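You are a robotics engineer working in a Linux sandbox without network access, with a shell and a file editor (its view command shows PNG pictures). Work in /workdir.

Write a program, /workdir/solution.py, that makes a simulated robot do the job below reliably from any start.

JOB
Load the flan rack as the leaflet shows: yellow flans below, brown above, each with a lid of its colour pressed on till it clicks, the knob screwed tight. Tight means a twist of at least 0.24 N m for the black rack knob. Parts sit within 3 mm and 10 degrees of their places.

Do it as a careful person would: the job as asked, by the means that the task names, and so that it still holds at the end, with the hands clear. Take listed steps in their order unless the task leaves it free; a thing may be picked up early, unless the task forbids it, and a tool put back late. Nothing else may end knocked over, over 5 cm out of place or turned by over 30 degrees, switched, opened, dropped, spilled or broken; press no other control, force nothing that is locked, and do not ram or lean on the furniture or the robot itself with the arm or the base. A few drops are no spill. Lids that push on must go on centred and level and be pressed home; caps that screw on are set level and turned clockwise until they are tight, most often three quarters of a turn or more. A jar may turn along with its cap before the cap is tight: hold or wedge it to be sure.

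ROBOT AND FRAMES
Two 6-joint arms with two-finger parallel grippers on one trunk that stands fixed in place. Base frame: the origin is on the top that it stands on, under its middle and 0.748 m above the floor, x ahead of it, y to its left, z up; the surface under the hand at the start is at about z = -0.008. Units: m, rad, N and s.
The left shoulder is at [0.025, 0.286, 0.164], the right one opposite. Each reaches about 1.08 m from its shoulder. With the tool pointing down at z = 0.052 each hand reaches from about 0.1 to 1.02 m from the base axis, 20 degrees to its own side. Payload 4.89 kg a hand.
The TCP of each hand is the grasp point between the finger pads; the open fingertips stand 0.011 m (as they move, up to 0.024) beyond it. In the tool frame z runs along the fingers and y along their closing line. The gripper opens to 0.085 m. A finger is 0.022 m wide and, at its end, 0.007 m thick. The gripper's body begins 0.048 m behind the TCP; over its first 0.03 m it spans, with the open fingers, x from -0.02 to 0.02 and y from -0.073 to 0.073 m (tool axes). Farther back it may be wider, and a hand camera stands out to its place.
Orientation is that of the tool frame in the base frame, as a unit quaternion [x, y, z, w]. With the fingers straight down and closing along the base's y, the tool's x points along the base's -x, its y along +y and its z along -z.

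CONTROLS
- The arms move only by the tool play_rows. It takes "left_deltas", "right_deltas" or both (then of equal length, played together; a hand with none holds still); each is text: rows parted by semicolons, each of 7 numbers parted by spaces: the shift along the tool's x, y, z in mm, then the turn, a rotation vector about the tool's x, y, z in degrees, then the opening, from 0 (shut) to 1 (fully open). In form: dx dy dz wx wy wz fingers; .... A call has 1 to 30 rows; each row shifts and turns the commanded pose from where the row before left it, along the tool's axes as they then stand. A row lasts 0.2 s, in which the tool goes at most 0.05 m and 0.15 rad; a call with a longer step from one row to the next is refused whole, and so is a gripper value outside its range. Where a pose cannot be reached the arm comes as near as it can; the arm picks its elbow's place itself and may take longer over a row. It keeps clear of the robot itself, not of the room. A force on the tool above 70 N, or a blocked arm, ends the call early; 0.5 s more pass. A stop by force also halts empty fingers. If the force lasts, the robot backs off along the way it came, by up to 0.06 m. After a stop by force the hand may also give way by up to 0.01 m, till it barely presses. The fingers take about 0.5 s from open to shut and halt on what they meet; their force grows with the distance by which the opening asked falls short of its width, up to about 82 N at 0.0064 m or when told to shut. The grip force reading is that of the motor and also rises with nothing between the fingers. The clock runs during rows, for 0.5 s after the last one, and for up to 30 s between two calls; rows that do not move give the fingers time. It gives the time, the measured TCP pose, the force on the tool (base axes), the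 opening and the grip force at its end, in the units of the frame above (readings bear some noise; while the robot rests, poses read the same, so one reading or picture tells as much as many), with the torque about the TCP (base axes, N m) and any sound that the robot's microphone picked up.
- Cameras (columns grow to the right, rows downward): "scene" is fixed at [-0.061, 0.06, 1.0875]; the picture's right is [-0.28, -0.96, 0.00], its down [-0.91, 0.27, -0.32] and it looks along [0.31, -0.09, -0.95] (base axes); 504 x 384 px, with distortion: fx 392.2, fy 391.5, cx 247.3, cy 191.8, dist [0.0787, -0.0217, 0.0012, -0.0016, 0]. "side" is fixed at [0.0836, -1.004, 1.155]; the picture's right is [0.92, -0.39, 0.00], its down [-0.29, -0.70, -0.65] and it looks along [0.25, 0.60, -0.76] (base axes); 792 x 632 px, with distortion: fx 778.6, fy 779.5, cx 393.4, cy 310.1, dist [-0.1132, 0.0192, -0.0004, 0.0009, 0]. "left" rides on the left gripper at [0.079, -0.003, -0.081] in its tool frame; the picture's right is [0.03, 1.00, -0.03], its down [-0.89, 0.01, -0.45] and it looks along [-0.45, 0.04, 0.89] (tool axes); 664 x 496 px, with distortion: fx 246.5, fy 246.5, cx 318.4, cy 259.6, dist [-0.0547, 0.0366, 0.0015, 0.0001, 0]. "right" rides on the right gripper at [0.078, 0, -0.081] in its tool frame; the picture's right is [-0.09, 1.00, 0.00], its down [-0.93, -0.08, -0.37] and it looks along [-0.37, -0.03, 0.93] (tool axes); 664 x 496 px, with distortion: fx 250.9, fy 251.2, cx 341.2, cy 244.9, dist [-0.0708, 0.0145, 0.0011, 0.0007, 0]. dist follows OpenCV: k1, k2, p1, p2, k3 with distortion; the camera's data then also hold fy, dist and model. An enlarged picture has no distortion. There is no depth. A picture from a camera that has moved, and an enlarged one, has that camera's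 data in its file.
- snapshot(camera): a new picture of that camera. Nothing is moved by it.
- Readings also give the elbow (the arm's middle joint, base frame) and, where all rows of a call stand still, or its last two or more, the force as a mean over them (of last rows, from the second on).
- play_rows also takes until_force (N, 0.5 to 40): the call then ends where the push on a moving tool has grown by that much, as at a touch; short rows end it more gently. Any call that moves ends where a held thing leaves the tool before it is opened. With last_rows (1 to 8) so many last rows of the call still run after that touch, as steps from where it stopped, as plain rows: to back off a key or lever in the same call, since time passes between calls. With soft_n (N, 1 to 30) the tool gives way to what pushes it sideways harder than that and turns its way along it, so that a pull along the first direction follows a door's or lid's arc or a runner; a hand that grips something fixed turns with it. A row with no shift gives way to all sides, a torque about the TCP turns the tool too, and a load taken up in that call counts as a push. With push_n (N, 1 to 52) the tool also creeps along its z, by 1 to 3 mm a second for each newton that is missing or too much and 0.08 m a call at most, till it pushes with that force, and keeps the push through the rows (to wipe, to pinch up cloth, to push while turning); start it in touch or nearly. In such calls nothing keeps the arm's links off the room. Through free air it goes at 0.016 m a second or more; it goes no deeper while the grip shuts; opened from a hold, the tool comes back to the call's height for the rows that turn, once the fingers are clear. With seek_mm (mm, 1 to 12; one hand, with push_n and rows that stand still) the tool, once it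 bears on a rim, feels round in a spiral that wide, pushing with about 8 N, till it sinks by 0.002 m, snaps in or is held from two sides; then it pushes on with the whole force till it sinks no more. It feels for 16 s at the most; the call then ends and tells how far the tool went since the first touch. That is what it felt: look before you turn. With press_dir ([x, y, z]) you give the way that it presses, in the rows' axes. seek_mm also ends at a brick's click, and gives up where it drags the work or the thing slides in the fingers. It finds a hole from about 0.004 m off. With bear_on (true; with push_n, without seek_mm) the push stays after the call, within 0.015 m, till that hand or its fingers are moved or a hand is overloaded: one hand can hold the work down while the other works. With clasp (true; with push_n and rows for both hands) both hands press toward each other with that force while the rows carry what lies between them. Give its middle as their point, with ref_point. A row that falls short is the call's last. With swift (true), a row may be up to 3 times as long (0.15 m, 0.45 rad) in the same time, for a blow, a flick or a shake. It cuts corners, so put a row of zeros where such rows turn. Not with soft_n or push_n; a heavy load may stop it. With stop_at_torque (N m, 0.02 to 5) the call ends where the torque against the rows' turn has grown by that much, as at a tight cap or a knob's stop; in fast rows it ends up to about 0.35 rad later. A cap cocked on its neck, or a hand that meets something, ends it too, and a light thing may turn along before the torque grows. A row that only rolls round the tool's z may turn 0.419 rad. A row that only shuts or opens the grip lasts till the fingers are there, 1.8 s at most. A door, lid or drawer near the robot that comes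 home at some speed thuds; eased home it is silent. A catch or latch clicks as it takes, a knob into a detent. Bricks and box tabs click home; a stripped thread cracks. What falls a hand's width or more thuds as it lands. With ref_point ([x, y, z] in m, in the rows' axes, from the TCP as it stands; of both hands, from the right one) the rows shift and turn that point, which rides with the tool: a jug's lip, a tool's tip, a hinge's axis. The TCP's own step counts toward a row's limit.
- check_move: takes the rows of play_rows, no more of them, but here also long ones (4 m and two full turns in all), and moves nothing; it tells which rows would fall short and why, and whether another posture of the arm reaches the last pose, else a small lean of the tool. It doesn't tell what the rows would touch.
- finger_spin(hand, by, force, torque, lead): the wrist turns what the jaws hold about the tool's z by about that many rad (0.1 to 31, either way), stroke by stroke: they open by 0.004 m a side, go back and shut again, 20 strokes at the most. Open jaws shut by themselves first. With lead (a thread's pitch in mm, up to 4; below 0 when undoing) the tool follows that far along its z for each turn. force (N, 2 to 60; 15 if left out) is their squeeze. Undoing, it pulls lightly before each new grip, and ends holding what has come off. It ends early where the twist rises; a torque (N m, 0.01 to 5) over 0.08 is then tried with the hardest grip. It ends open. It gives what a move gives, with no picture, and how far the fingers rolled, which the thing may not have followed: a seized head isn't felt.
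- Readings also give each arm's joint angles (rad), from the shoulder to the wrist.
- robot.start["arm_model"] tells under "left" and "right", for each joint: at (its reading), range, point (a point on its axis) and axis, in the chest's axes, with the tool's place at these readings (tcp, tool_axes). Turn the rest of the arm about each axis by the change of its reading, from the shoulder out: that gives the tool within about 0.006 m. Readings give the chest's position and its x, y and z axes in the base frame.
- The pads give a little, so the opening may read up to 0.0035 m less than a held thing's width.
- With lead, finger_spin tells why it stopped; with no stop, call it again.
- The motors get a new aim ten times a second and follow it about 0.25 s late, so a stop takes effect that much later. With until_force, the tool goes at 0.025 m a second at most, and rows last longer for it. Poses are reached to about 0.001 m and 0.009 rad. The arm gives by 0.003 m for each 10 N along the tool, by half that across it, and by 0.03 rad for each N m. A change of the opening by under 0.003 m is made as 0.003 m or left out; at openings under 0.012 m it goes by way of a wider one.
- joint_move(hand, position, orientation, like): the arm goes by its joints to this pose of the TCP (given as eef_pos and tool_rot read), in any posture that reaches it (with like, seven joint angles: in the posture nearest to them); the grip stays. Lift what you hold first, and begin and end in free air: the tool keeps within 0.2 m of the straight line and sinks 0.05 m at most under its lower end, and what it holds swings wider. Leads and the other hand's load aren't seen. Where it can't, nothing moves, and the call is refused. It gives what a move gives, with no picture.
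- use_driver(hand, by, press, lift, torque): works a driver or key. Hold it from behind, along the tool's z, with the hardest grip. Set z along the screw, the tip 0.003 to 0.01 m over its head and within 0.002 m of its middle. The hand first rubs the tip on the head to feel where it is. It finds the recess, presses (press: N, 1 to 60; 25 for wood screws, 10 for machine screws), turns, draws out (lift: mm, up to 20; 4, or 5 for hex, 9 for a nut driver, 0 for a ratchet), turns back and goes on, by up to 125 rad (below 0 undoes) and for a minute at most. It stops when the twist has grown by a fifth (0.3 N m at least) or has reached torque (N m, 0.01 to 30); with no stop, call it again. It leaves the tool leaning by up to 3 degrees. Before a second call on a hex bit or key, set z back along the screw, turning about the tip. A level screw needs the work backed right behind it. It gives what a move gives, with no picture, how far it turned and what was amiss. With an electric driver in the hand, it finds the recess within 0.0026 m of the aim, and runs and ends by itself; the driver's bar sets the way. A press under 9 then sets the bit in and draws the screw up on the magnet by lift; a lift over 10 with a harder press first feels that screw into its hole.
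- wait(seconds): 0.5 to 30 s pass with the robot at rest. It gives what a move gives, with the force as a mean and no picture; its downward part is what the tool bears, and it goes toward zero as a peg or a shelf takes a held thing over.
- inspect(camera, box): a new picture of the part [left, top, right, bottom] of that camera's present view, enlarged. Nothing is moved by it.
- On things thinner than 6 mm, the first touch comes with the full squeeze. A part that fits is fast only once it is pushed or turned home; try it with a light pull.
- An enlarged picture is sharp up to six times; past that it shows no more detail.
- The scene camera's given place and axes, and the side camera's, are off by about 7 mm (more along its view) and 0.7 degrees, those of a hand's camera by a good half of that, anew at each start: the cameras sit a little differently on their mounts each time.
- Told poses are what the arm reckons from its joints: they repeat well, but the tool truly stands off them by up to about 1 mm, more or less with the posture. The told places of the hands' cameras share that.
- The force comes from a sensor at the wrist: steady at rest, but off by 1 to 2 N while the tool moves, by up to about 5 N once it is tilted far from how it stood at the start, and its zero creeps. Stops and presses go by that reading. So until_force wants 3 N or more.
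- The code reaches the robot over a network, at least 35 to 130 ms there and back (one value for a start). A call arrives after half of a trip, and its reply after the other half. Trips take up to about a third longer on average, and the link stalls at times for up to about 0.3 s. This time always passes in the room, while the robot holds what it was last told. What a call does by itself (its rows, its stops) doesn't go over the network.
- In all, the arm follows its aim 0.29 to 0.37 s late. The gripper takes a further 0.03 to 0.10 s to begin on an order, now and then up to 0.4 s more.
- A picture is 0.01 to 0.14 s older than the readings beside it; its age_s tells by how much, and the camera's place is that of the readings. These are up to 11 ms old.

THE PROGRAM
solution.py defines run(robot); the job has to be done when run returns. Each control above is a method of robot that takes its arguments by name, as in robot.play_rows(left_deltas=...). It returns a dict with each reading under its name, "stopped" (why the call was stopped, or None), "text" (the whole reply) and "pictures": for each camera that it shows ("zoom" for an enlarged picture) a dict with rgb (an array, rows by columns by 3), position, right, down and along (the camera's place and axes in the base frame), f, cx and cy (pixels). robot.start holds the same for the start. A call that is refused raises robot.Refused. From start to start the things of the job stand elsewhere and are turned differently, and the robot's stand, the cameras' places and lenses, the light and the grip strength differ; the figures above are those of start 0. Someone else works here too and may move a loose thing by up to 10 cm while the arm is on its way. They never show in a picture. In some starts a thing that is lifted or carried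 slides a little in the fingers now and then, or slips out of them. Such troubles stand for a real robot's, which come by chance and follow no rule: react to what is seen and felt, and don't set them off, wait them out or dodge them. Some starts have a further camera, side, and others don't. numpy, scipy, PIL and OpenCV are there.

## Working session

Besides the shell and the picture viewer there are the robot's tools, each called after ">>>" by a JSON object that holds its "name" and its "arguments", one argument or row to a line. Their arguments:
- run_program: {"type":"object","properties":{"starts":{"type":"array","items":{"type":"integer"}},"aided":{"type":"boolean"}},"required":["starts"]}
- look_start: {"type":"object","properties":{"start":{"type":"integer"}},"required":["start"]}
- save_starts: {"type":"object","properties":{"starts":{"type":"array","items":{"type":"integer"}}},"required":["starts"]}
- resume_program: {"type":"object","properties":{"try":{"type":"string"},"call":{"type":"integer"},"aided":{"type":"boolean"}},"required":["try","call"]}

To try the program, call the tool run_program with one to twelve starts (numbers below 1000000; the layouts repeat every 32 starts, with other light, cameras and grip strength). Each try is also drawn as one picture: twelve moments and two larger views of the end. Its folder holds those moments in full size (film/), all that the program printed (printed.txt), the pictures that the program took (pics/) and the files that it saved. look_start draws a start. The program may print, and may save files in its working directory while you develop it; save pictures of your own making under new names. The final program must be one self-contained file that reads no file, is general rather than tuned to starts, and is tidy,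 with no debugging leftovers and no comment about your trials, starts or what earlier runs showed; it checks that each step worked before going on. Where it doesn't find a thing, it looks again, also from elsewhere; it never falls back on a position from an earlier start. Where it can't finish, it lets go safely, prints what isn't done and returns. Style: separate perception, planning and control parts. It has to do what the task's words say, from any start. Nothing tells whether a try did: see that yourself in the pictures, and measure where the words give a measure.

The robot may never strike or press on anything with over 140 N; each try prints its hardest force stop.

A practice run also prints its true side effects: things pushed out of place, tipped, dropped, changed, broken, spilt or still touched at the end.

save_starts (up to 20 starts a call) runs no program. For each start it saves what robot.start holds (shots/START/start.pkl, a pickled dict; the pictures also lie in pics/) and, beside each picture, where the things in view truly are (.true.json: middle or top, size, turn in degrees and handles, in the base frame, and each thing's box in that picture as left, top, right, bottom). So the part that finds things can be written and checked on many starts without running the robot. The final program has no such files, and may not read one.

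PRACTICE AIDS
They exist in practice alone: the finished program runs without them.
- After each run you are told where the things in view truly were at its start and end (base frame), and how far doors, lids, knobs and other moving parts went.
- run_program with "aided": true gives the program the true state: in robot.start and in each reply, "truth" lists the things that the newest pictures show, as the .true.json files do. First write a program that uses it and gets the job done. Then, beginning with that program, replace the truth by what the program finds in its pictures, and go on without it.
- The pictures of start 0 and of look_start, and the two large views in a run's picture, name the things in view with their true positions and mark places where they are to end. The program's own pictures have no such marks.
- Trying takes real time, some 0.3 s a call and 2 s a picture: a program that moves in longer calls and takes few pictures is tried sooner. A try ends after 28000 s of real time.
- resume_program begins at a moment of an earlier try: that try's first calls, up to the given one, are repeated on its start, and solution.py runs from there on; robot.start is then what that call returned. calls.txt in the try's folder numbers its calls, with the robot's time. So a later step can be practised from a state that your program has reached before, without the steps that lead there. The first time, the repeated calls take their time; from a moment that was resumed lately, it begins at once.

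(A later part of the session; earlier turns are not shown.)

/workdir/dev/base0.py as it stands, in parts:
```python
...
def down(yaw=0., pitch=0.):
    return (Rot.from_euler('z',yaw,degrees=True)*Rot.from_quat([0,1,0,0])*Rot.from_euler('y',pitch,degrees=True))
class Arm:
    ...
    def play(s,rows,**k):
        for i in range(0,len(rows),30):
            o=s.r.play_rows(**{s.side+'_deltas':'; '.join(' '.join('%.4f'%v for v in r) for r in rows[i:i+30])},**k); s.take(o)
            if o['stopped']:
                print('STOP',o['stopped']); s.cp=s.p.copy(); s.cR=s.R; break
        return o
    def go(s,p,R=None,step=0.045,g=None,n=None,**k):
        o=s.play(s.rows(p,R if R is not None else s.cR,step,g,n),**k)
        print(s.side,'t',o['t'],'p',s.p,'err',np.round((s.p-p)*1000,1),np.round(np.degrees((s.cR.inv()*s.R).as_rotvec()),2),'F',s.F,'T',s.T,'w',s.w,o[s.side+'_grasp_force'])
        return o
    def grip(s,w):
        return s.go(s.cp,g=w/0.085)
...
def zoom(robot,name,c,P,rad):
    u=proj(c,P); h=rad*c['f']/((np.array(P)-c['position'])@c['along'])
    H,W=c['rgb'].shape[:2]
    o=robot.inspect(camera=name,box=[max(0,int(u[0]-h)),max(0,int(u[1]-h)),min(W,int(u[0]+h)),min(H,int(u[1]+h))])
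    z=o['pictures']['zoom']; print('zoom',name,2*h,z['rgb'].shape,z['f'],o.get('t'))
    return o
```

>>> {"name": "run_program", "arguments": {
  "starts": [8],
  "aided": true
}}

```text
start 8: the program ran to its end; ended at 4 s after 14 calls; force stops 0; side effects: none; picture: runs/003_start8/film.png
truly, at the start (base frame, m): rack foot middle [0.289, -0.058, 0.072], turned -92.0 degrees; three-cup tier middle [0.477, 0.343, 0.026], turned -166.0 degrees; three-cup tier middle [0.582, -0.321, 0.026], turned 141.0 degrees; egg flan middle [0.203, 0.195, 0.025], turned 167.0 degrees; egg flan middle [0.322, 0.119, 0.025], turned 170.0 degrees; egg flan middle [0.198, 0.276, 0.025], turned 0.0 degrees; coffee flan middle [0.273, 0.311, 0.025], turned 16.0 degrees; coffee flan middle [0.308, 0.227, 0.025], turned 136.0 degrees; coffee flan middle [0.211, 0.107, 0.025], turned -145.0 degrees; spoked lid guard middle [0.432, 0.054, 0.008], turned -87.0 degrees; yellow flan lid middle [0.267, -0.406, 0.005], turned -49.0 degrees; yellow flan lid middle [0.407, -0.27, 0.011], turned 85.0 degrees; yellow flan lid middle [0.329, -0.281, 0.011], turned 144.0 degrees; brown flan lid middle [0.444, -0.349, 0.011], turned -169.0 degrees; brown flan lid middle [0.27, -0.249, 0.011], turned -68.0 degrees; brown flan lid middle [0.369, -0.192, 0.011], turned 70.0 degrees
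truly, at the end (base frame, m): rack foot middle [0.289, -0.058, 0.072], turned -92.0 degrees; three-cup tier middle [0.477, 0.343, 0.026], turned -166.0 degrees; three-cup tier middle [0.582, -0.321, 0.026], turned 141.0 degrees; egg flan middle [0.203, 0.195, 0.025], turned 167.0 degrees; egg flan middle [0.322, 0.119, 0.025], turned 170.0 degrees; egg flan middle [0.198, 0.276, 0.025], turned 0.0 degrees; coffee flan middle [0.273, 0.311, 0.025], turned 16.0 degrees; coffee flan middle [0.308, 0.227, 0.025], turned 136.0 degrees; coffee flan middle [0.211, 0.107, 0.025], turned -145.0 degrees; spoked lid guard middle [0.432, 0.054, 0.008], turned -87.0 degrees; yellow flan lid middle [0.267, -0.406, 0.005], turned -49.0 degrees; yellow flan lid middle [0.407, -0.27, 0.011], turned 85.0 degrees; yellow flan lid middle [0.329, -0.281, 0.011], turned 144.0 degrees; brown flan lid middle [0.444, -0.349, 0.011], turned -169.0 degrees; brown flan lid middle [0.27, -0.249, 0.011], turned -68.0 degrees; brown flan lid middle [0.369, -0.192, 0.011], turned 70.0 degrees
d', 'centre': [0.27, -0.249, 0.011], 'size': [0.054, 0.054, 0.011], 'yaw': -68.0, 'tilt': 0, 'foot_top_z': [0.005, 0.016]}, {'name': 'brown flan lid', 'centre': [0.369, -0.192, 0.011], 'size': [0.054, 0.054, 0.011], 'yaw': 70.0, 'tilt': 0, 'foot_top_z': [0.005, 0.016]}]
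2.74 times; it has an f, cx and cy of its own dict_keys(['stopped', 'text', '2.74 times; it has an f, cx and cy of its own', 'truth', 'pictures']) {'position': array([ 0.0152, -0.0647,  1.0857]), 'right': array([ 0.1104, -0.9939,  0.    ]), 'down': array([-0.9436, -0.1048, -0.3142]), 'along': array([ 0.3122,  0.0347, -0.9494]), 'f': 1098.8, 'cx': 302.8, 'cy': 468.2, 'age_s': 0.032}
right t 2.9 p [ 0.3184 -0.0778  0.2204] err [-0.6  0.2  0.4] [0.23 0.   0.11] F [-0.1  0.1 -0.6] T [ 0.   -0.03  0.01] w 0.0853 0.1
t: 2.9
left_eef_pos: [0.593, 0.2274, 0.3331]
left_tool_rot: [0.0, 1.0, 0.0, 0.0]
left_contact_force: [0.1, 0.0, -0.1]
left_wrist_torque: [0.01, 0.02, 0.0]
left_gripper_width: 0.0853
left_grasp_force: 0.0
left_joint angles: [0.108, 0.14, 0.0, 1.457, 1.595, 1.571, 0.108]
left_elbow: [0.1181, 0.4069, 0.585]
right_eef_pos: [0.3184, -0.0778, 0.2204]
right_tool_rot: [0.001, 1.0, -0.002, 0.0]
right_contact_force: [-0.1, 0.1, -0.6]
right_wrist_torque: [0.0, -0.03, 0.01]
right_gripper_width: 0.0853
right_grasp_force: 0.1
right_joint angles: [0.607, -0.152, 0.0, 2.039, 1.885, 1.574, 0.609]
right_elbow: [0.003, -0.4511, 0.584]
right joints allow a turn about the tool's z of: [2.443, -3.665]
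chest position: [0.0001, 0.0001, 0.164]
chest axes: [[1.0, 0.0, 0.0], [0.0, 1.0, 0.0], [0.0, 0.0, 1.0]] dict_keys(['stopped', 'text', 't', 'left_eef_pos', 'left_tool_rot', 'left_contact_force', 'left_wrist_torque', 'left_gripper_width', 'left_grasp_force', 'left_joint angles', 'left_elbow', 'right_eef_pos', 'right_tool_rot', 'right_contact_force', 'right_wrist_torque', 'right_gripper_width', 'right_grasp_force', 'right_joint angles', 'right_elbow', "right joints allow a turn about the tool's z of", 'chest position', 'chest axes', 'truth', 'pictures']) dict_keys([])
taken dict_keys(['stopped', 'text', 'taken', 'truth', 'pictures'])
zoom right 172.96283105277155 (498, 664, 3) 606.2 None
zoom right 72.32418108769542 (498, 664, 3) 1476.2 None
zoom right 75.67121417966449 (498, 664, 3) 1383.8 None
zoom side 130.80291616192284 (632, 792, 3) 3162.7 None
zoom side 77.15739455987048 (632, 792, 3) 5360.1 None
zoom side 122.73967590483608 (632, 792, 3) 3330.6 None
zoom side 142.53787400341986 (632, 792, 3) 2897.0 None
```

```bash
cd /workdir; ls -R runs/003_start8; cat runs/003_start8/calls.txt | cut -c1-200; cat > dev/mont.py <<'E'
import sys,cv2,numpy as np
out=sys.argv[1]; cols=int(sys.argv[2]); w=int(sys.argv[3]); fs=sys.argv[4:]
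ims=[cv2.imread(f) for f in fs]
h=int(w*ims[0].shape[0]/ims[0].shape[1])
ims=[cv2.resize(i,(w,h),interpolation=cv2.INTER_CUBIC if i.shape[1]<w else cv2.INTER_AREA) for i in ims]
while len(ims)%cols: ims.append(np.zeros_like(ims[0]))
cv2.imwrite(out,np.vstack([np.hstack(ims[i:i+cols]) for i in range(0,len(ims),cols)]))
E
python3 dev/mont.py dev/m.png 2 800 $(ls runs/003_start8/pics/*zoom.png | sed -n 2,5p);python3 dev/mont.py dev/m2.png 3 600 $(ls runs/003_start8/pics/*zoom.png | sed -n 6,12p) runs/003_start8/pics/*right.png
```

```text
runs/003_start8:
calls.txt
film
film.png
pics
printed.txt
solution.py

runs/003_start8/film:
00_0s.png
01_0s.png
02_0s.png
03_0s.png
04_0s.png
05_0s.png
06_4s.png
07_4s.png
08_4s.png
09_4s.png
10_4s.png
11_4s.png

runs/003_start8/pics:
000_left.json
000_left.png
000_right.json
000_right.png
000_scene.json
000_scene.png
000_side.json
000_side.png
001_zoom.json
001_zoom.png
002_zoom.json
002_zoom.png
003_zoom.json
003_zoom.png
004_zoom.json
004_zoom.png
005_zoom.json
005_zoom.png
007_right.json
007_right.png
008_zoom.json
008_zoom.png
009_zoom.json
009_zoom.png
010_zoom.json
010_zoom.png
011_zoom.json
011_zoom.png
012_zoom.json
012_zoom.png
013_zoom.json
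013_zoom.png
014_zoom.json
014_zoom.png
1 0.1 s inspect
2 0.3 s inspect
3 0.4 s inspect
4 0.5 s inspect
5 0.6 s inspect
6 2.9 s play_rows
7 3.0 s snapshot
8 3.1 s inspect
9 3.3 s inspect
10 3.4 s inspect
11 3.5 s inspect
12 3.7 s inspect
13 3.8 s inspect
14 4.0 s inspect
```

View /workdir/dev/m.png

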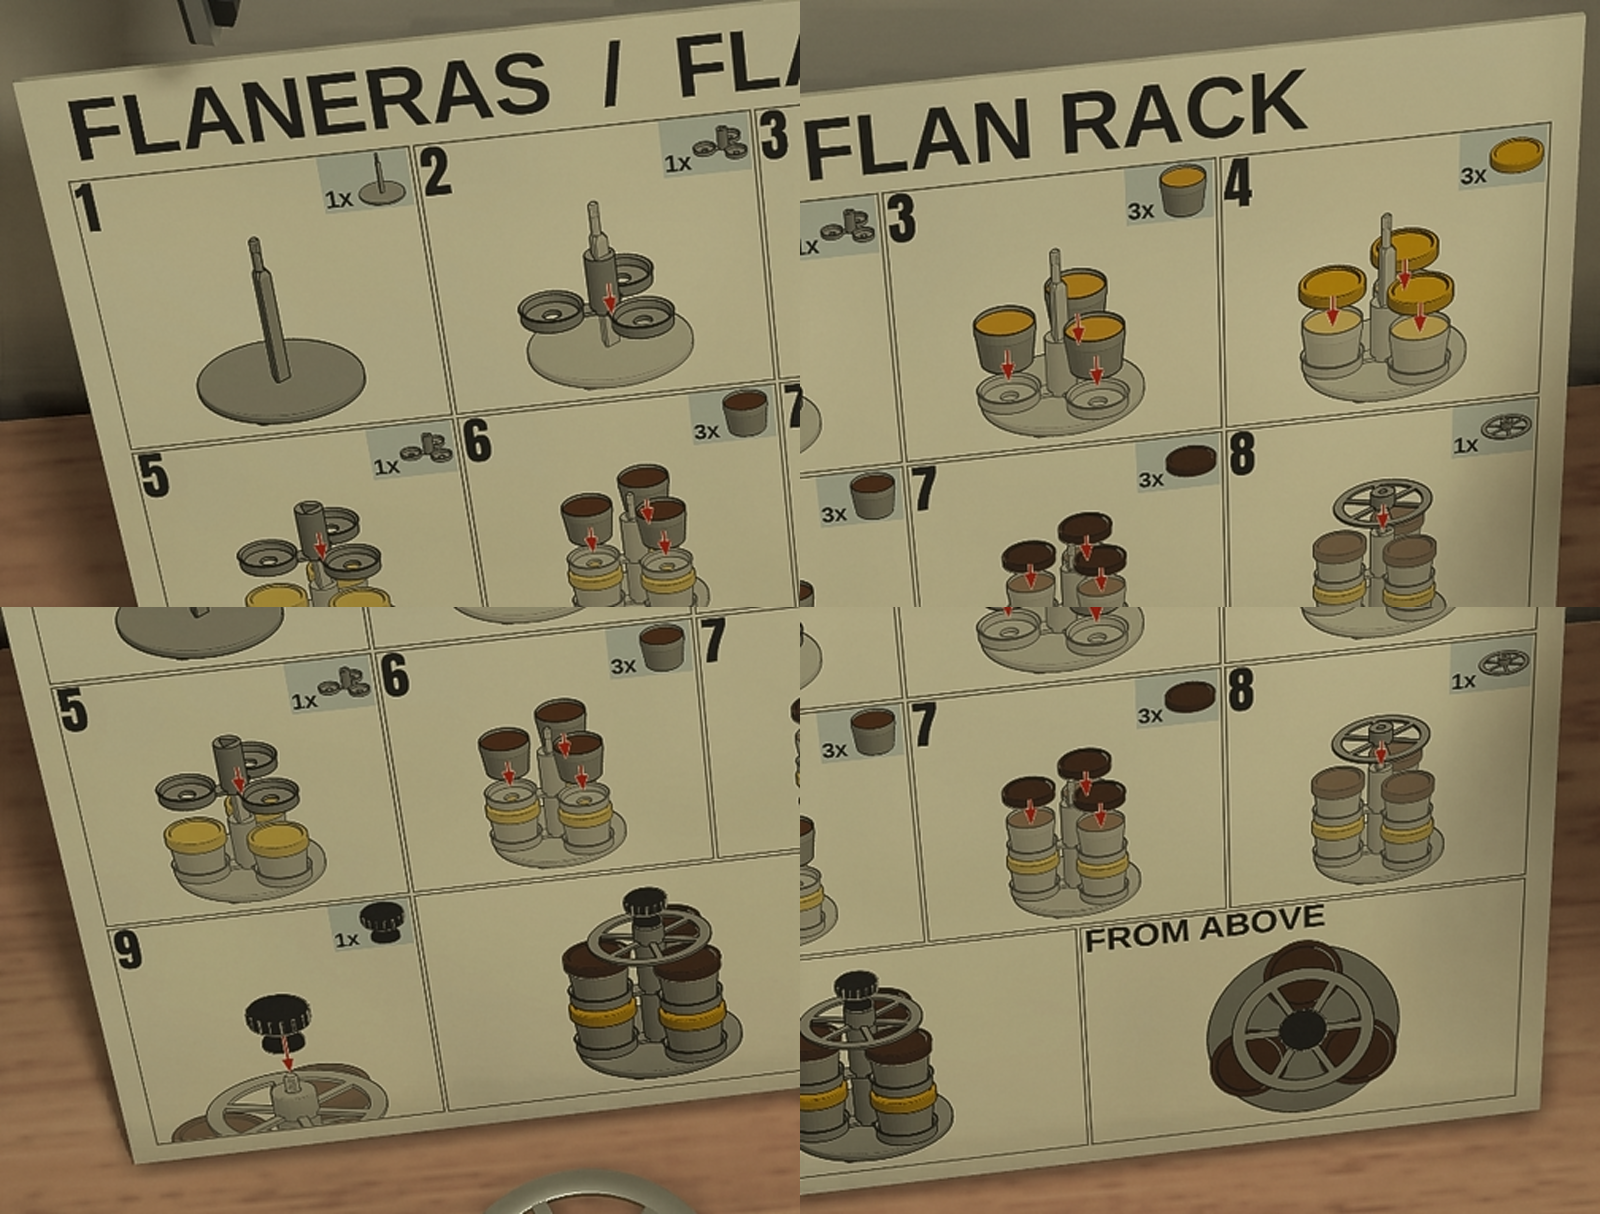

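View /workdir/dev/m2.png

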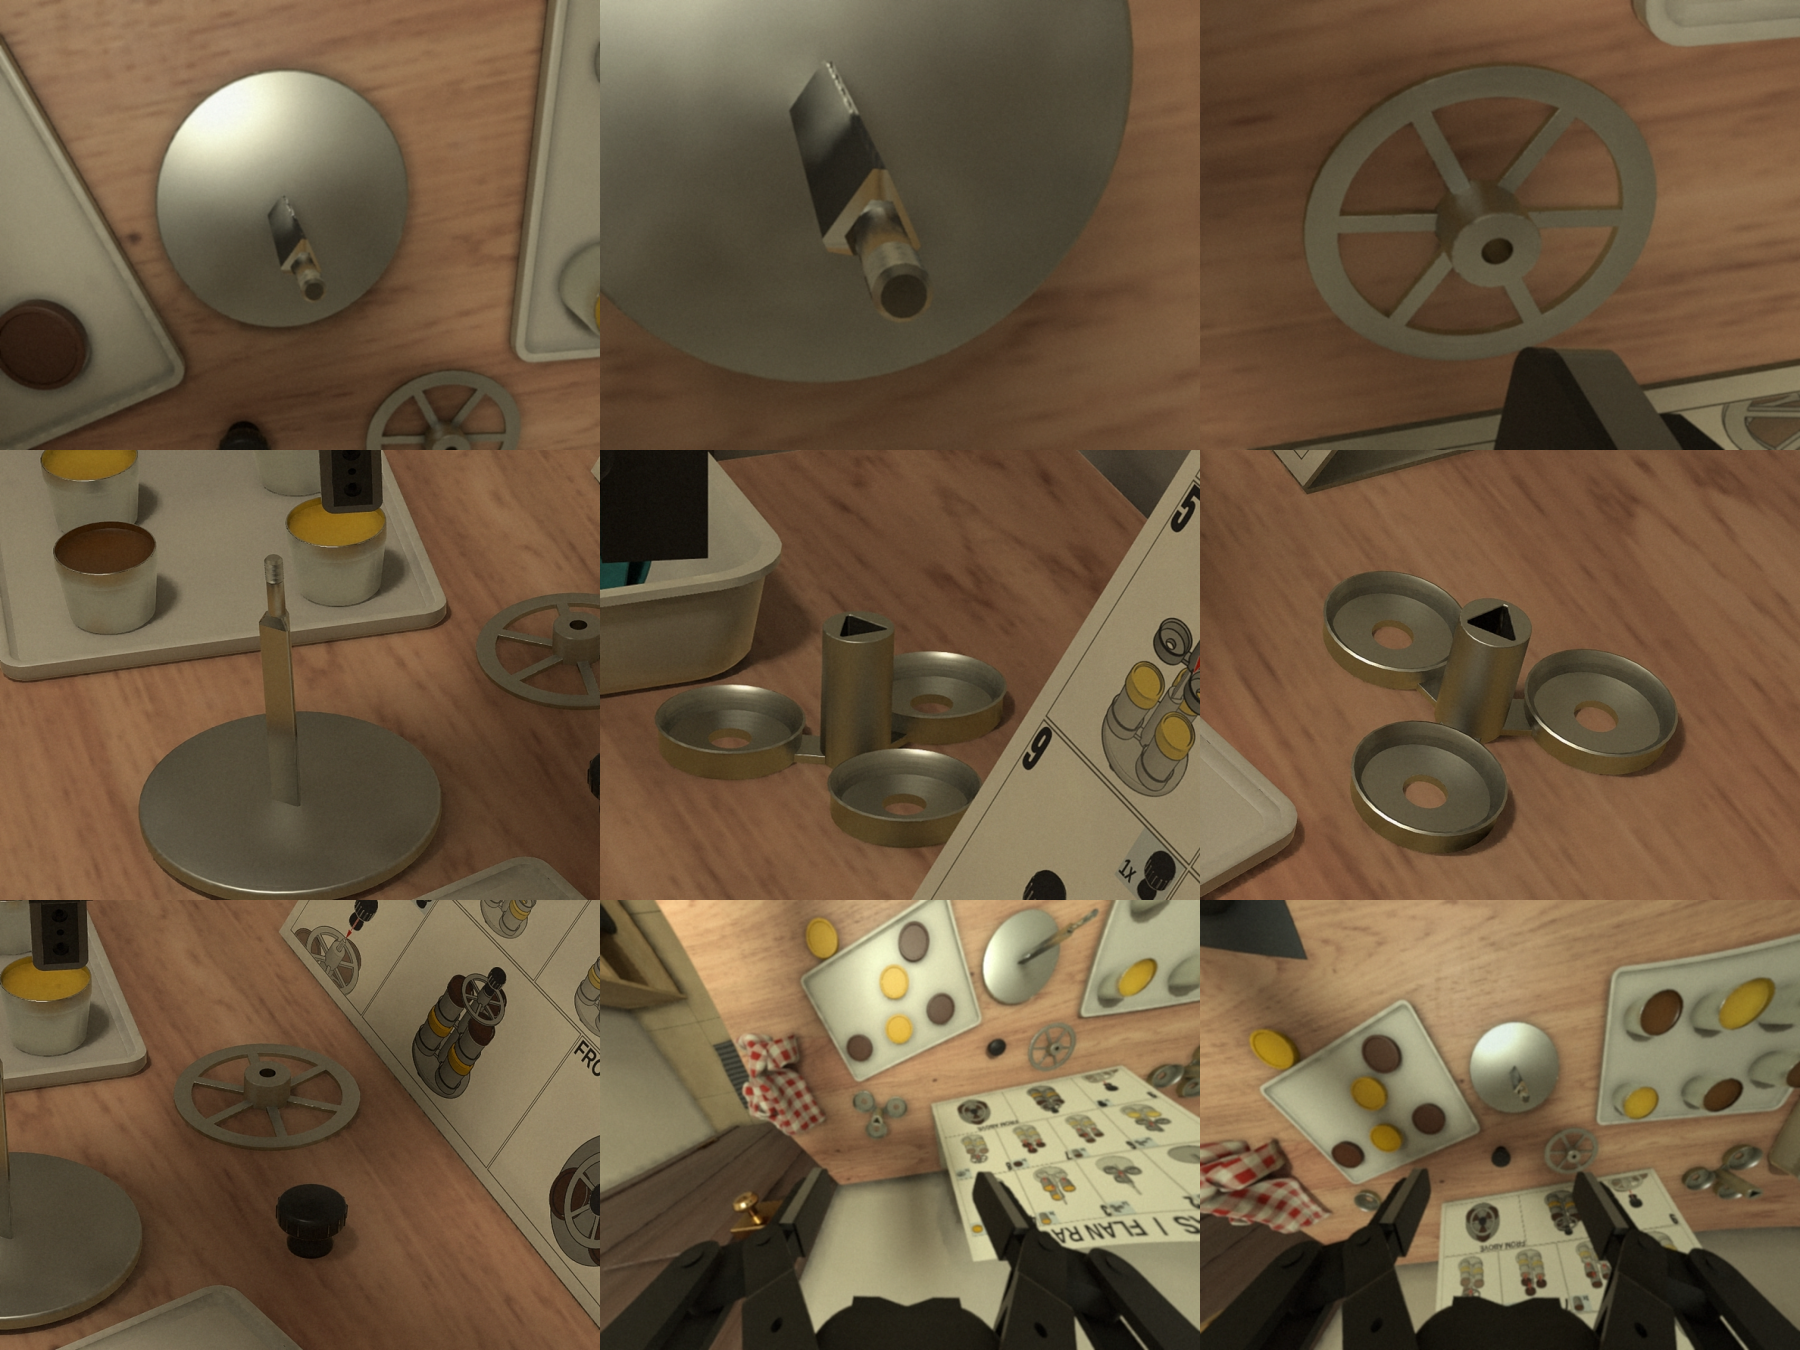

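```bash
cd /workdir; cat >> dev/base0.py <<'E'
def snap(A,tag,P=None,rad=None):
    o=A.r.snapshot(camera=A.side); c=o['pictures'][A.side]
    LOG.append(dict(tag=tag,side=A.side,pic=c,p=A.p,q=A.R.as_quat(),cp=A.cp,cq=A.cR.as_quat(),j=A.o[A.side+'_joint angles'],w=A.w))
    if P is not None: zm(A,tag,c,P,rad)
    return c
def zm(A,tag,c,P,rad):
    z=zoom(A.r,A.side,c,P,rad)['pictures']['zoom']
    LOG.append(dict(tag=tag+'_z',side=A.side,pic=z,p=A.p,q=A.R.as_quat(),cp=A.cp,cq=A.cR.as_quat(),j=A.o[A.side+'_joint angles'],w=A.w))
LOG=[]
CAM=np.array([0.079,0,-0.081])
def camgo(A,cam,R):
    rows=A.rows(np.array(cam)-R.apply(CAM),R)+[[0]*6+[A.g]]*3
    o=A.play(rows); print(A.side,A.p,np.round((A.p-A.cp)*1000,1),np.round(np.degrees((A.cR.inv()*A.R).as_rotvec()),2),o[A.side+'_joint angles'])
def dump(): pickle.dump(LOG,open('log.pkl','wb'))
E
cat dev/base0.py > solution.py; cat >> solution.py <<'E'
def run(robot):
    st=robot.start
    T=st['truth']
    L=Arm(robot,'left'); R=Arm(robot,'right')
    get=lambda n:[np.array(t['centre']) for t in T if t['name']==n]
    foot=get('rack foot')[0]; fx,fy=foot[:2]
    L.go([0.45,0.4,0.3]); R.go([0.45,-0.4,0.3])
    for A,sg in ((R,-1),(L,1)):
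        for i,(dx,dy,z,yaw,pitch) in enumerate([(0.1,0.2,0.36,0,0),(0.15,0.1,0.36,0,24),(0.05,0.1,0.34,70*sg,24),(0.05,0.2,0.34,-80*sg,24),(0.15,0.2,0.34,-150*sg,10),(-0.05,0.15,0.3,0,-12),(0.0,0.05,0.36,-60*sg,0)]):
            camgo(A,[fx+dx,fy+sg*dy,z],down(yaw,pitch)); c=snap(A,'cal%d'%i,[fx+0.08,fy+sg*0.14,0],0.16)
        if sg==-1:
            for i,(dx,dy,z,yaw,pitch) in enumerate([(0,0,0.3,90,24),(0,0,0.22,90,0),(0.0,-0.1,0.26,90,0),(0.0,-0.2,0.2,90,-20),(0.0,-0.25,0.12,90,-40)]):
                camgo(A,[fx+dx,fy+dy,z],down(yaw,pitch)); c=snap(A,'foot%d'%i,[fx,fy,0.07],0.09)
                zm(A,'top%d'%i,c,[fx,fy,0.125],0.025)
            camgo(A,[fx,fy-0.25,0.3],down(90,0))
            items=[('tier',max(get('three-cup tier'),key=lambda p:-p[1]),0.075),('ylid',get('yellow flan lid')[1],0.035),('blid',get('brown flan lid')[2],0.035)]
            yaw=40
        else:
            items=[('yflan',get('egg flan')[1],0.04),('bflan',get('coffee flan')[1],0.04),('guard',get('spoked lid guard')[0],0.06)]
            yaw=-40
        d=np.array([np.cos(np.radians(yaw)),np.sin(np.radians(yaw)),0])
        for n,P,rad in items:
            for i,(back,z,pitch) in enumerate([(0,0.2,20),(0.1,0.17,0),(0.16,0.115,-25)]):
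                camgo(A,np.array([P[0],P[1],z])-d*back,down(yaw,pitch)); snap(A,n+str(i),P,rad)
        A.go(A.cp+[0,0,0.15]); A.go([0.45,0.4*sg,0.3],down(0))
    R.go([0.42,-0.2,0.25],down(0))
    L.go([0.40,0.2,0.3],down(-90,0))
    camgo(L,[0.40,0.15,0.33],down(-90,-65))
    snap(L,'grip0',[0.40,-0.2,0.33],0.12)
    R.grip(0.05); snap(L,'grip1',[0.40,-0.2,0.33],0.12)
    R.go([0.42,-0.2,0.25],down(90)); snap(L,'grip2',[0.40,-0.2,0.33],0.12)
    R.grip(0.0); snap(L,'grip3',[0.40,-0.2,0.33],0.12)
    dump()
E
```

```text
(no output)
```

>>> {"name": "run_program", "arguments": {
  "starts": [8],
  "aided": true
}}

```text
start 8: the program ran to its end; ended at 141 s after 137 calls; force stops 0; side effects: none; picture: runs/004_start8/film.png
truly, at the start (base frame, m): rack foot middle [0.289, -0.058, 0.072], turned -92.0 degrees; three-cup tier middle [0.477, 0.343, 0.026], turned -166.0 degrees; three-cup tier middle [0.582, -0.321, 0.026], turned 141.0 degrees; egg flan middle [0.203, 0.195, 0.025], turned 167.0 degrees; egg flan middle [0.322, 0.119, 0.025], turned 170.0 degrees; egg flan middle [0.198, 0.276, 0.025], turned 0.0 degrees; coffee flan middle [0.273, 0.311, 0.025], turned 16.0 degrees; coffee flan middle [0.308, 0.227, 0.025], turned 136.0 degrees; coffee flan middle [0.211, 0.107, 0.025], turned -145.0 degrees; spoked lid guard middle [0.432, 0.054, 0.008], turned -87.0 degrees; yellow flan lid middle [0.267, -0.406, 0.005], turned -49.0 degrees; yellow flan lid middle [0.407, -0.27, 0.011], turned 85.0 degrees; yellow flan lid middle [0.329, -0.281, 0.011], turned 144.0 degrees; brown flan lid middle [0.444, -0.349, 0.011], turned -169.0 degrees; brown flan lid middle [0.27, -0.249, 0.011], turned -68.0 degrees; brown flan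 lid middle [0.369, -0.192, 0.011], turned 70.0 degrees
truly, at the end (base frame, m): rack foot middle [0.289, -0.058, 0.072], turned -92.0 degrees; three-cup tier middle [0.477, 0.343, 0.026], turned -166.0 degrees; three-cup tier middle [0.582, -0.321, 0.026], turned 141.0 degrees; egg flan middle [0.203, 0.195, 0.025], turned 167.0 degrees; egg flan middle [0.322, 0.119, 0.025], turned 170.0 degrees; egg flan middle [0.198, 0.276, 0.025], turned 0.0 degrees; coffee flan middle [0.273, 0.311, 0.025], turned 16.0 degrees; coffee flan middle [0.268, 0.192, 0.025], turned 137.0 degrees; coffee flan middle [0.211, 0.107, 0.025], turned -145.0 degrees; spoked lid guard middle [0.432, 0.054, 0.008], turned -87.0 degrees; yellow flan lid middle [0.267, -0.406, 0.005], turned -49.0 degrees; yellow flan lid middle [0.407, -0.27, 0.011], turned 85.0 degrees; yellow flan lid middle [0.329, -0.281, 0.011], turned 144.0 degrees; brown flan lid middle [0.444, -0.349, 0.011], turned -169.0 degrees; brown flan lid middle [0.27, -0.249, 0.011], turned -68.0 degrees; brown flan lid middle [0.369, -0.192, 0.011], turned 70.0 degrees
88306926812 (498, 664, 3) 1091.5 None
left [0.2809 0.1536 0.0765] [ 0.4 -0.2  1.5] [-0.1   0.94 -0.29] [0.387, -0.272, 0.0, 2.775, 2.906, 1.449, -0.281]
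zoom left 100.2792619268645 (498, 664, 3) 1135.0 None
left [0.3437 0.1961 0.0977] [ 0.1 -1.   0.8] [-0.01  0.86 -0.04] [0.37, 0.037, 0.0, 2.164, 1.857, 1.686, -0.307]
zoom left 105.02322714160553 (498, 664, 3) 1079.5 None
left [0.2918 0.2396 0.0905] [-0.1 -0.9  1.5] [-0.05  0.87 -0.12] [0.194, -0.372, 0.0, 2.557, 2.171, 1.578, -0.503]
zoom left 103.90847298045729 (498, 664, 3) 1092.4 None
left [0.2783 0.2519 0.0829] [11.8 -9.9  7.9] [-0.2  11.63  0.09] [-0.009, -0.668, 0.0, 2.768, 2.279, 1.421, -0.693]
zoom left 102.97992025064084 (498, 664, 3) 1100.9 None
left [0.4778 0.0154 0.0414] [ 10.2  -8.7 -55.5] [-0.26 11.83 -0.05] [0.567, 0.688, 0.0, 1.398, 1.534, 1.644, -0.11]
zoom left 188.17484294536462 (498, 664, 3) 587.3 None
left [0.4254 0.0591 0.0477] [  9.5  -8.4 -41.3] [-0.29 11.95 -0.03] [0.534, 0.368, 0.0, 1.915, 2.077, 1.609, -0.159]
zoom left 183.81487760602175 (498, 664, 3) 602.9 None
left [0.3991 0.0818 0.041 ] [  8.6  -7.  -34. ] [-0.39 11.83  0.09] [0.478, 0.206, 0.0, 2.347, 2.78, 1.527, -0.215]
zoom left 169.22175179615286 (498, 664, 3) 650.4 None
left t 122.9 p [0.4215 0.0627 0.1875] err [ 31.  -26.1 -37.5] [-0.39 11.83  0.09] F [ 0.4  0.5 -0.9] T [-0.08  0.02 -0.05] w 0.0853 0.1
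left t 125.3 p [0.4946 0.3611 0.2929] err [ 44.6 -38.9  -7.1] [-7.46  9.07 -0.11] F [0.  0.  1.2] T [-0.02  0.    0.01] w 0.0853 0.0
right t 127.1 p [ 0.4292 -0.1914  0.2463] err [ 9.2  8.6 -3.7] [ 2.18  2.63 -0.11] F [ 0.1  0.8 -0.3] T [-0.1   0.01  0.01] w 0.0853 0.1
left t 130.3 p [0.4433 0.1628 0.2745] err [ 43.3 -37.2 -25.5] [9.18 7.88 0.  ] F [0.3 0.8 0.3] T [-0.11  0.06  0.03] w 0.0853 0.1
left [ 0.4524 -0.002   0.3196] [ 52.4 -45.2 -47.8] [ 3.73  7.49 -8.34] [0.195, -0.03, 0.0, 2.014, 2.154, 0.571, -1.183]
zoom left 181.78072444803453 (498, 664, 3) 603.4 None
right t 135.1 p [ 0.4291 -0.1912  0.2463] err [ 9.1  8.8 -3.7] [ 1.95  2.52 -0.11] F [ 0.3  0.9 -0.3] T [-0.12  0.03  0.01] w 0.05 0.1
zoom left 181.7787966502897 (498, 664, 3) 603.4 None
right t 138.6 p [ 0.429  -0.1911  0.2459] err [ 9.   8.9 -4.1] [-2.27  2.11 -0.08] F [0.  0.7 0.2] T [-0.09 -0.01  0.  ] w 0.05 0.0
zoom left 181.78091485003043 (498, 664, 3) 603.4 None
right t 140.2 p [ 0.4295 -0.1909  0.2463] err [ 9.5  9.1 -3.7] [-2.27  2.11 -0.16] F [-0.1  0.9 -0.6] T [-0.12  0.    0.  ] w 0.0 54.5
zoom left 181.78091485003043 (498, 664, 3) 603.4 None
```

```bash
cd /workdir; grep -v zoom runs/004_start8/printed.txt | head -34; cat > dev/showlog.py <<'E'
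import sys,cv2,numpy as np,pickle,re
L=pickle.load(open(sys.argv[1],'rb')); pat=sys.argv[2]; cols=int(sys.argv[3]); w=int(sys.argv[4]); out=sys.argv[5] if len(sys.argv)>5 else 'dev/m.png'
ims=[]
for i,e in enumerate(L):
    if re.search(pat,e['tag']):
        im=cv2.resize(e['pic']['rgb'][:,:,::-1],(w,w*3//4),interpolation=cv2.INTER_AREA).copy(); cv2.putText(im,f"{i} {e['tag']}",(5,18),0,0.6,(255,255,0),2); ims.append(im)
while len(ims)%cols: ims.append(np.zeros_like(ims[0]))
cv2.imwrite(out,np.vstack([np.hstack(ims[i:i+cols]) for i in range(0,len(ims),cols)]))
E
python3 dev/showlog.py runs/004_start8/log.pkl '(foot[034]|top|tier|ylid|blid[2]).*_z' 4 450; python3 dev/showlog.py runs/004_start8/log.pkl '(flan|guard|grip).*_z' 4 450 dev/m2.png
```

```text
left t 2.0 p [0.4498 0.3998 0.2995] err [-0.2 -0.2 -0.5] [ 0.23 -0.11  0.  ] F [-0.5  0.1 -0.2] T [ 0.02 -0.07 -0.03] w 0.0853 0.1
right t 3.6 p [ 0.4497 -0.4002  0.3001] err [-0.3 -0.2  0.1] [-0.23  0.    0.  ] F [-0.3  1.2 -0.7] T [-0.17 -0.03  0.01] w 0.0853 0.1
right [ 0.468  -0.2577  0.2793] [0.  0.3 0.3] [0.   0.   0.11] [0.068, -0.162, 0.0, 1.892, 1.73, 1.571, 0.07]
right [ 0.4782 -0.1582  0.254 ] [-0.  -0.2  0.1] [0.   0.01 0.  ] [0.236, 0.202, 0.0, 1.536, 1.33, 1.477, 0.216]
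right [ 0.352  -0.1948  0.2337] [-0.4  0.1 -0.2] [-0.02 -0.05  0.1 ] [-0.003, -0.375, 0.0, 2.176, 1.649, 1.18, 1.189]
right [ 0.3457 -0.2197  0.2341] [-0.1 -0.3  0.2] [-0.18 -0.15  0.25] [0.454, -0.171, 0.0, 2.004, 1.576, 1.902, -0.897]
right [ 0.383  -0.2257  0.2474] [-0.8  0.4  0.9] [-0.3   0.05  0.22] [0.264, -0.354, 0.0, 2.155, 1.922, 1.698, -2.358]
right [ 0.3325 -0.208   0.2379] [-0.6  0.   0.7] [ 0.34 -0.05 -0.04] [0.314, -0.501, 0.0, 2.281, 1.979, 1.639, 0.307]
right [ 0.3286 -0.0396  0.2789] [ 0.1 -0.  -0.1] [-0.21  0.14  0.25] [0.663, -0.094, 0.0, 1.834, 1.738, 1.569, -0.379]
right [ 0.2887 -0.0185  0.1942] [-0.3  0.3  0.3] [-0.16 -0.01 -0.03] [0.895, 0.168, 0.0, 1.754, 1.587, 1.827, -0.632]
right [0.2885 0.0217 0.1392] [-0.5  0.7  0.2] [0.08 0.08 0.16] [0.82, 0.106, 0.0, 2.016, 2.121, 1.573, -0.747]
right [ 0.289  -0.0788  0.1786] [ 0.   0.2 -0.4] [0.08 0.08 0.16] [0.649, -0.161, 0.0, 2.159, 1.997, 1.573, -0.92]
right [ 0.2887 -0.1558  0.1513] [-0.3  0.3  0.4] [ 0.08 -0.12 -0.01] [0.192, -0.473, 0.0, 2.496, 2.093, 1.227, -1.367]
right [ 0.2889 -0.1953  0.1089] [-0.1  0.1  0.2] [0.03 0.08 0.33] [-0.3, -0.592, 0.0, 2.693, 1.859, 0.911, -1.948]
right [ 0.2888 -0.2287  0.2197] [-0.2  0.3  0.7] [-0.   -0.16  0.08] [0.227, -0.546, 0.0, 2.285, 1.74, 1.567, -1.34]
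right [ 0.617  -0.2917  0.0968] [-0.6 -0.6 -0.1] [ 0.04  0.12 -0.03] [0.077, 0.473, 0.0, 1.602, 1.787, 1.772, -0.593]
right [ 0.5657 -0.3342  0.0892] [-0.2  0.3  0.2] [ 0.03  0.25 -0.13] [-0.096, 0.218, 0.0, 2.037, 2.253, 1.573, -0.796]
right [ 0.5405 -0.356   0.0754] [-0.  -0.2  0.4] [ 0.06  0.08 -0.15] [-0.344, 0.112, 0.0, 2.389, 2.731, 1.199, -1.0]
right [ 0.4415 -0.24    0.0969] [-1.1  0.1  0. ] [-0.07  0.08 -0.05] [0.213, 0.168, 0.0, 2.025, 1.878, 1.731, -0.461]
right [ 0.3902 -0.2837  0.0895] [-0.7 -0.2  0.5] [0.11 0.04 0.12] [0.009, -0.164, 0.0, 2.433, 2.269, 1.573, -0.689]
right [ 0.3673 -0.303   0.0762] [1.8 1.8 1.2] [ 0.24  2.03 -0.14] [-0.351, -0.44, 0.0, 2.772, 2.545, 1.229, -1.012]
right [ 0.4059 -0.1599  0.0935] [ 1.3  2.2 -3.4] [ 0.2   2.04 -0.01] [0.396, 0.218, 0.0, 1.965, 1.815, 1.684, -0.281]
right [ 0.3544 -0.2036  0.0879] [ 1.5  1.9 -1.1] [0.38 1.97 0.01] [0.272, -0.119, 0.0, 2.391, 2.244, 1.592, -0.424]
right [ 0.33   -0.2247  0.0766] [2.5 2.1 1.6] [-0.02  3.16 -0.  ] [0.019, -0.384, 0.0, 2.775, 2.695, 1.335, -0.642]
right t 70.2 p [ 0.3355 -0.2192  0.226 ] err [8.  7.6 1. ] [ 0.08  3.2  -0.02] F [ 0.2 -0.9  0.4] T [0.09 0.06 0.06] w 0.0853 0.1
right t 72.3 p [ 0.4616 -0.3898  0.3017] err [11.6 10.2  1.7] [ 1.95  2.52 -0.11] F [-0.8  1.  -1.6] T [-0.15 -0.11  0.  ] w 0.0853 0.0
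left [0.4675 0.1421 0.279 ] [-0.5  0.1  0. ] [0. 0. 0.] [0.323, -0.028, 0.0, 1.772, 1.745, 1.571, 0.325]
left [0.4776 0.0419 0.2536] [-0.6 -0.1 -0.3] [-0.02 -0.23  0.11] [0.422, 0.346, 0.0, 1.356, 1.319, 1.405, 0.387]
left [0.3524 0.0787 0.2336] [-0.  -0.2 -0.3] [-0.16 -0.01 -0.05] [0.319, -0.197, 0.0, 2.091, 1.878, 1.152, 1.539]
left [0.3454 0.1031 0.234 ] [-0.4 -0.3  0.1] [-0.1  -0.08 -0.14] [0.675, 0.049, 0.0, 1.784, 1.513, 1.843, -0.674]
left [0.3841 0.1095 0.2469] [ 0.3 -0.6  0.4] [-0.12  0.3  -0.29] [0.548, -0.14, 0.0, 1.991, 1.939, 1.726, -2.072]
left [0.3326 0.0918 0.2376] [-0.5 -0.2  0.4] [0.   0.07 0.  ] [0.63, -0.234, 0.0, 2.115, 2.053, 1.695, 0.621]
left [ 0.3286 -0.077   0.2786] [ 0.1 -0.6 -0.4] [ 0.    0.   -0.25] [0.836, 0.147, 0.0, 1.588, 1.735, 1.571, -0.206]
left [0.3574 0.0892 0.0972] [-0.2  0.1  0.3] [ 0.05 -0.13 -0.32] [0.56, 0.216, 0.0, 1.953, 1.824, 1.618, -0.126]
```

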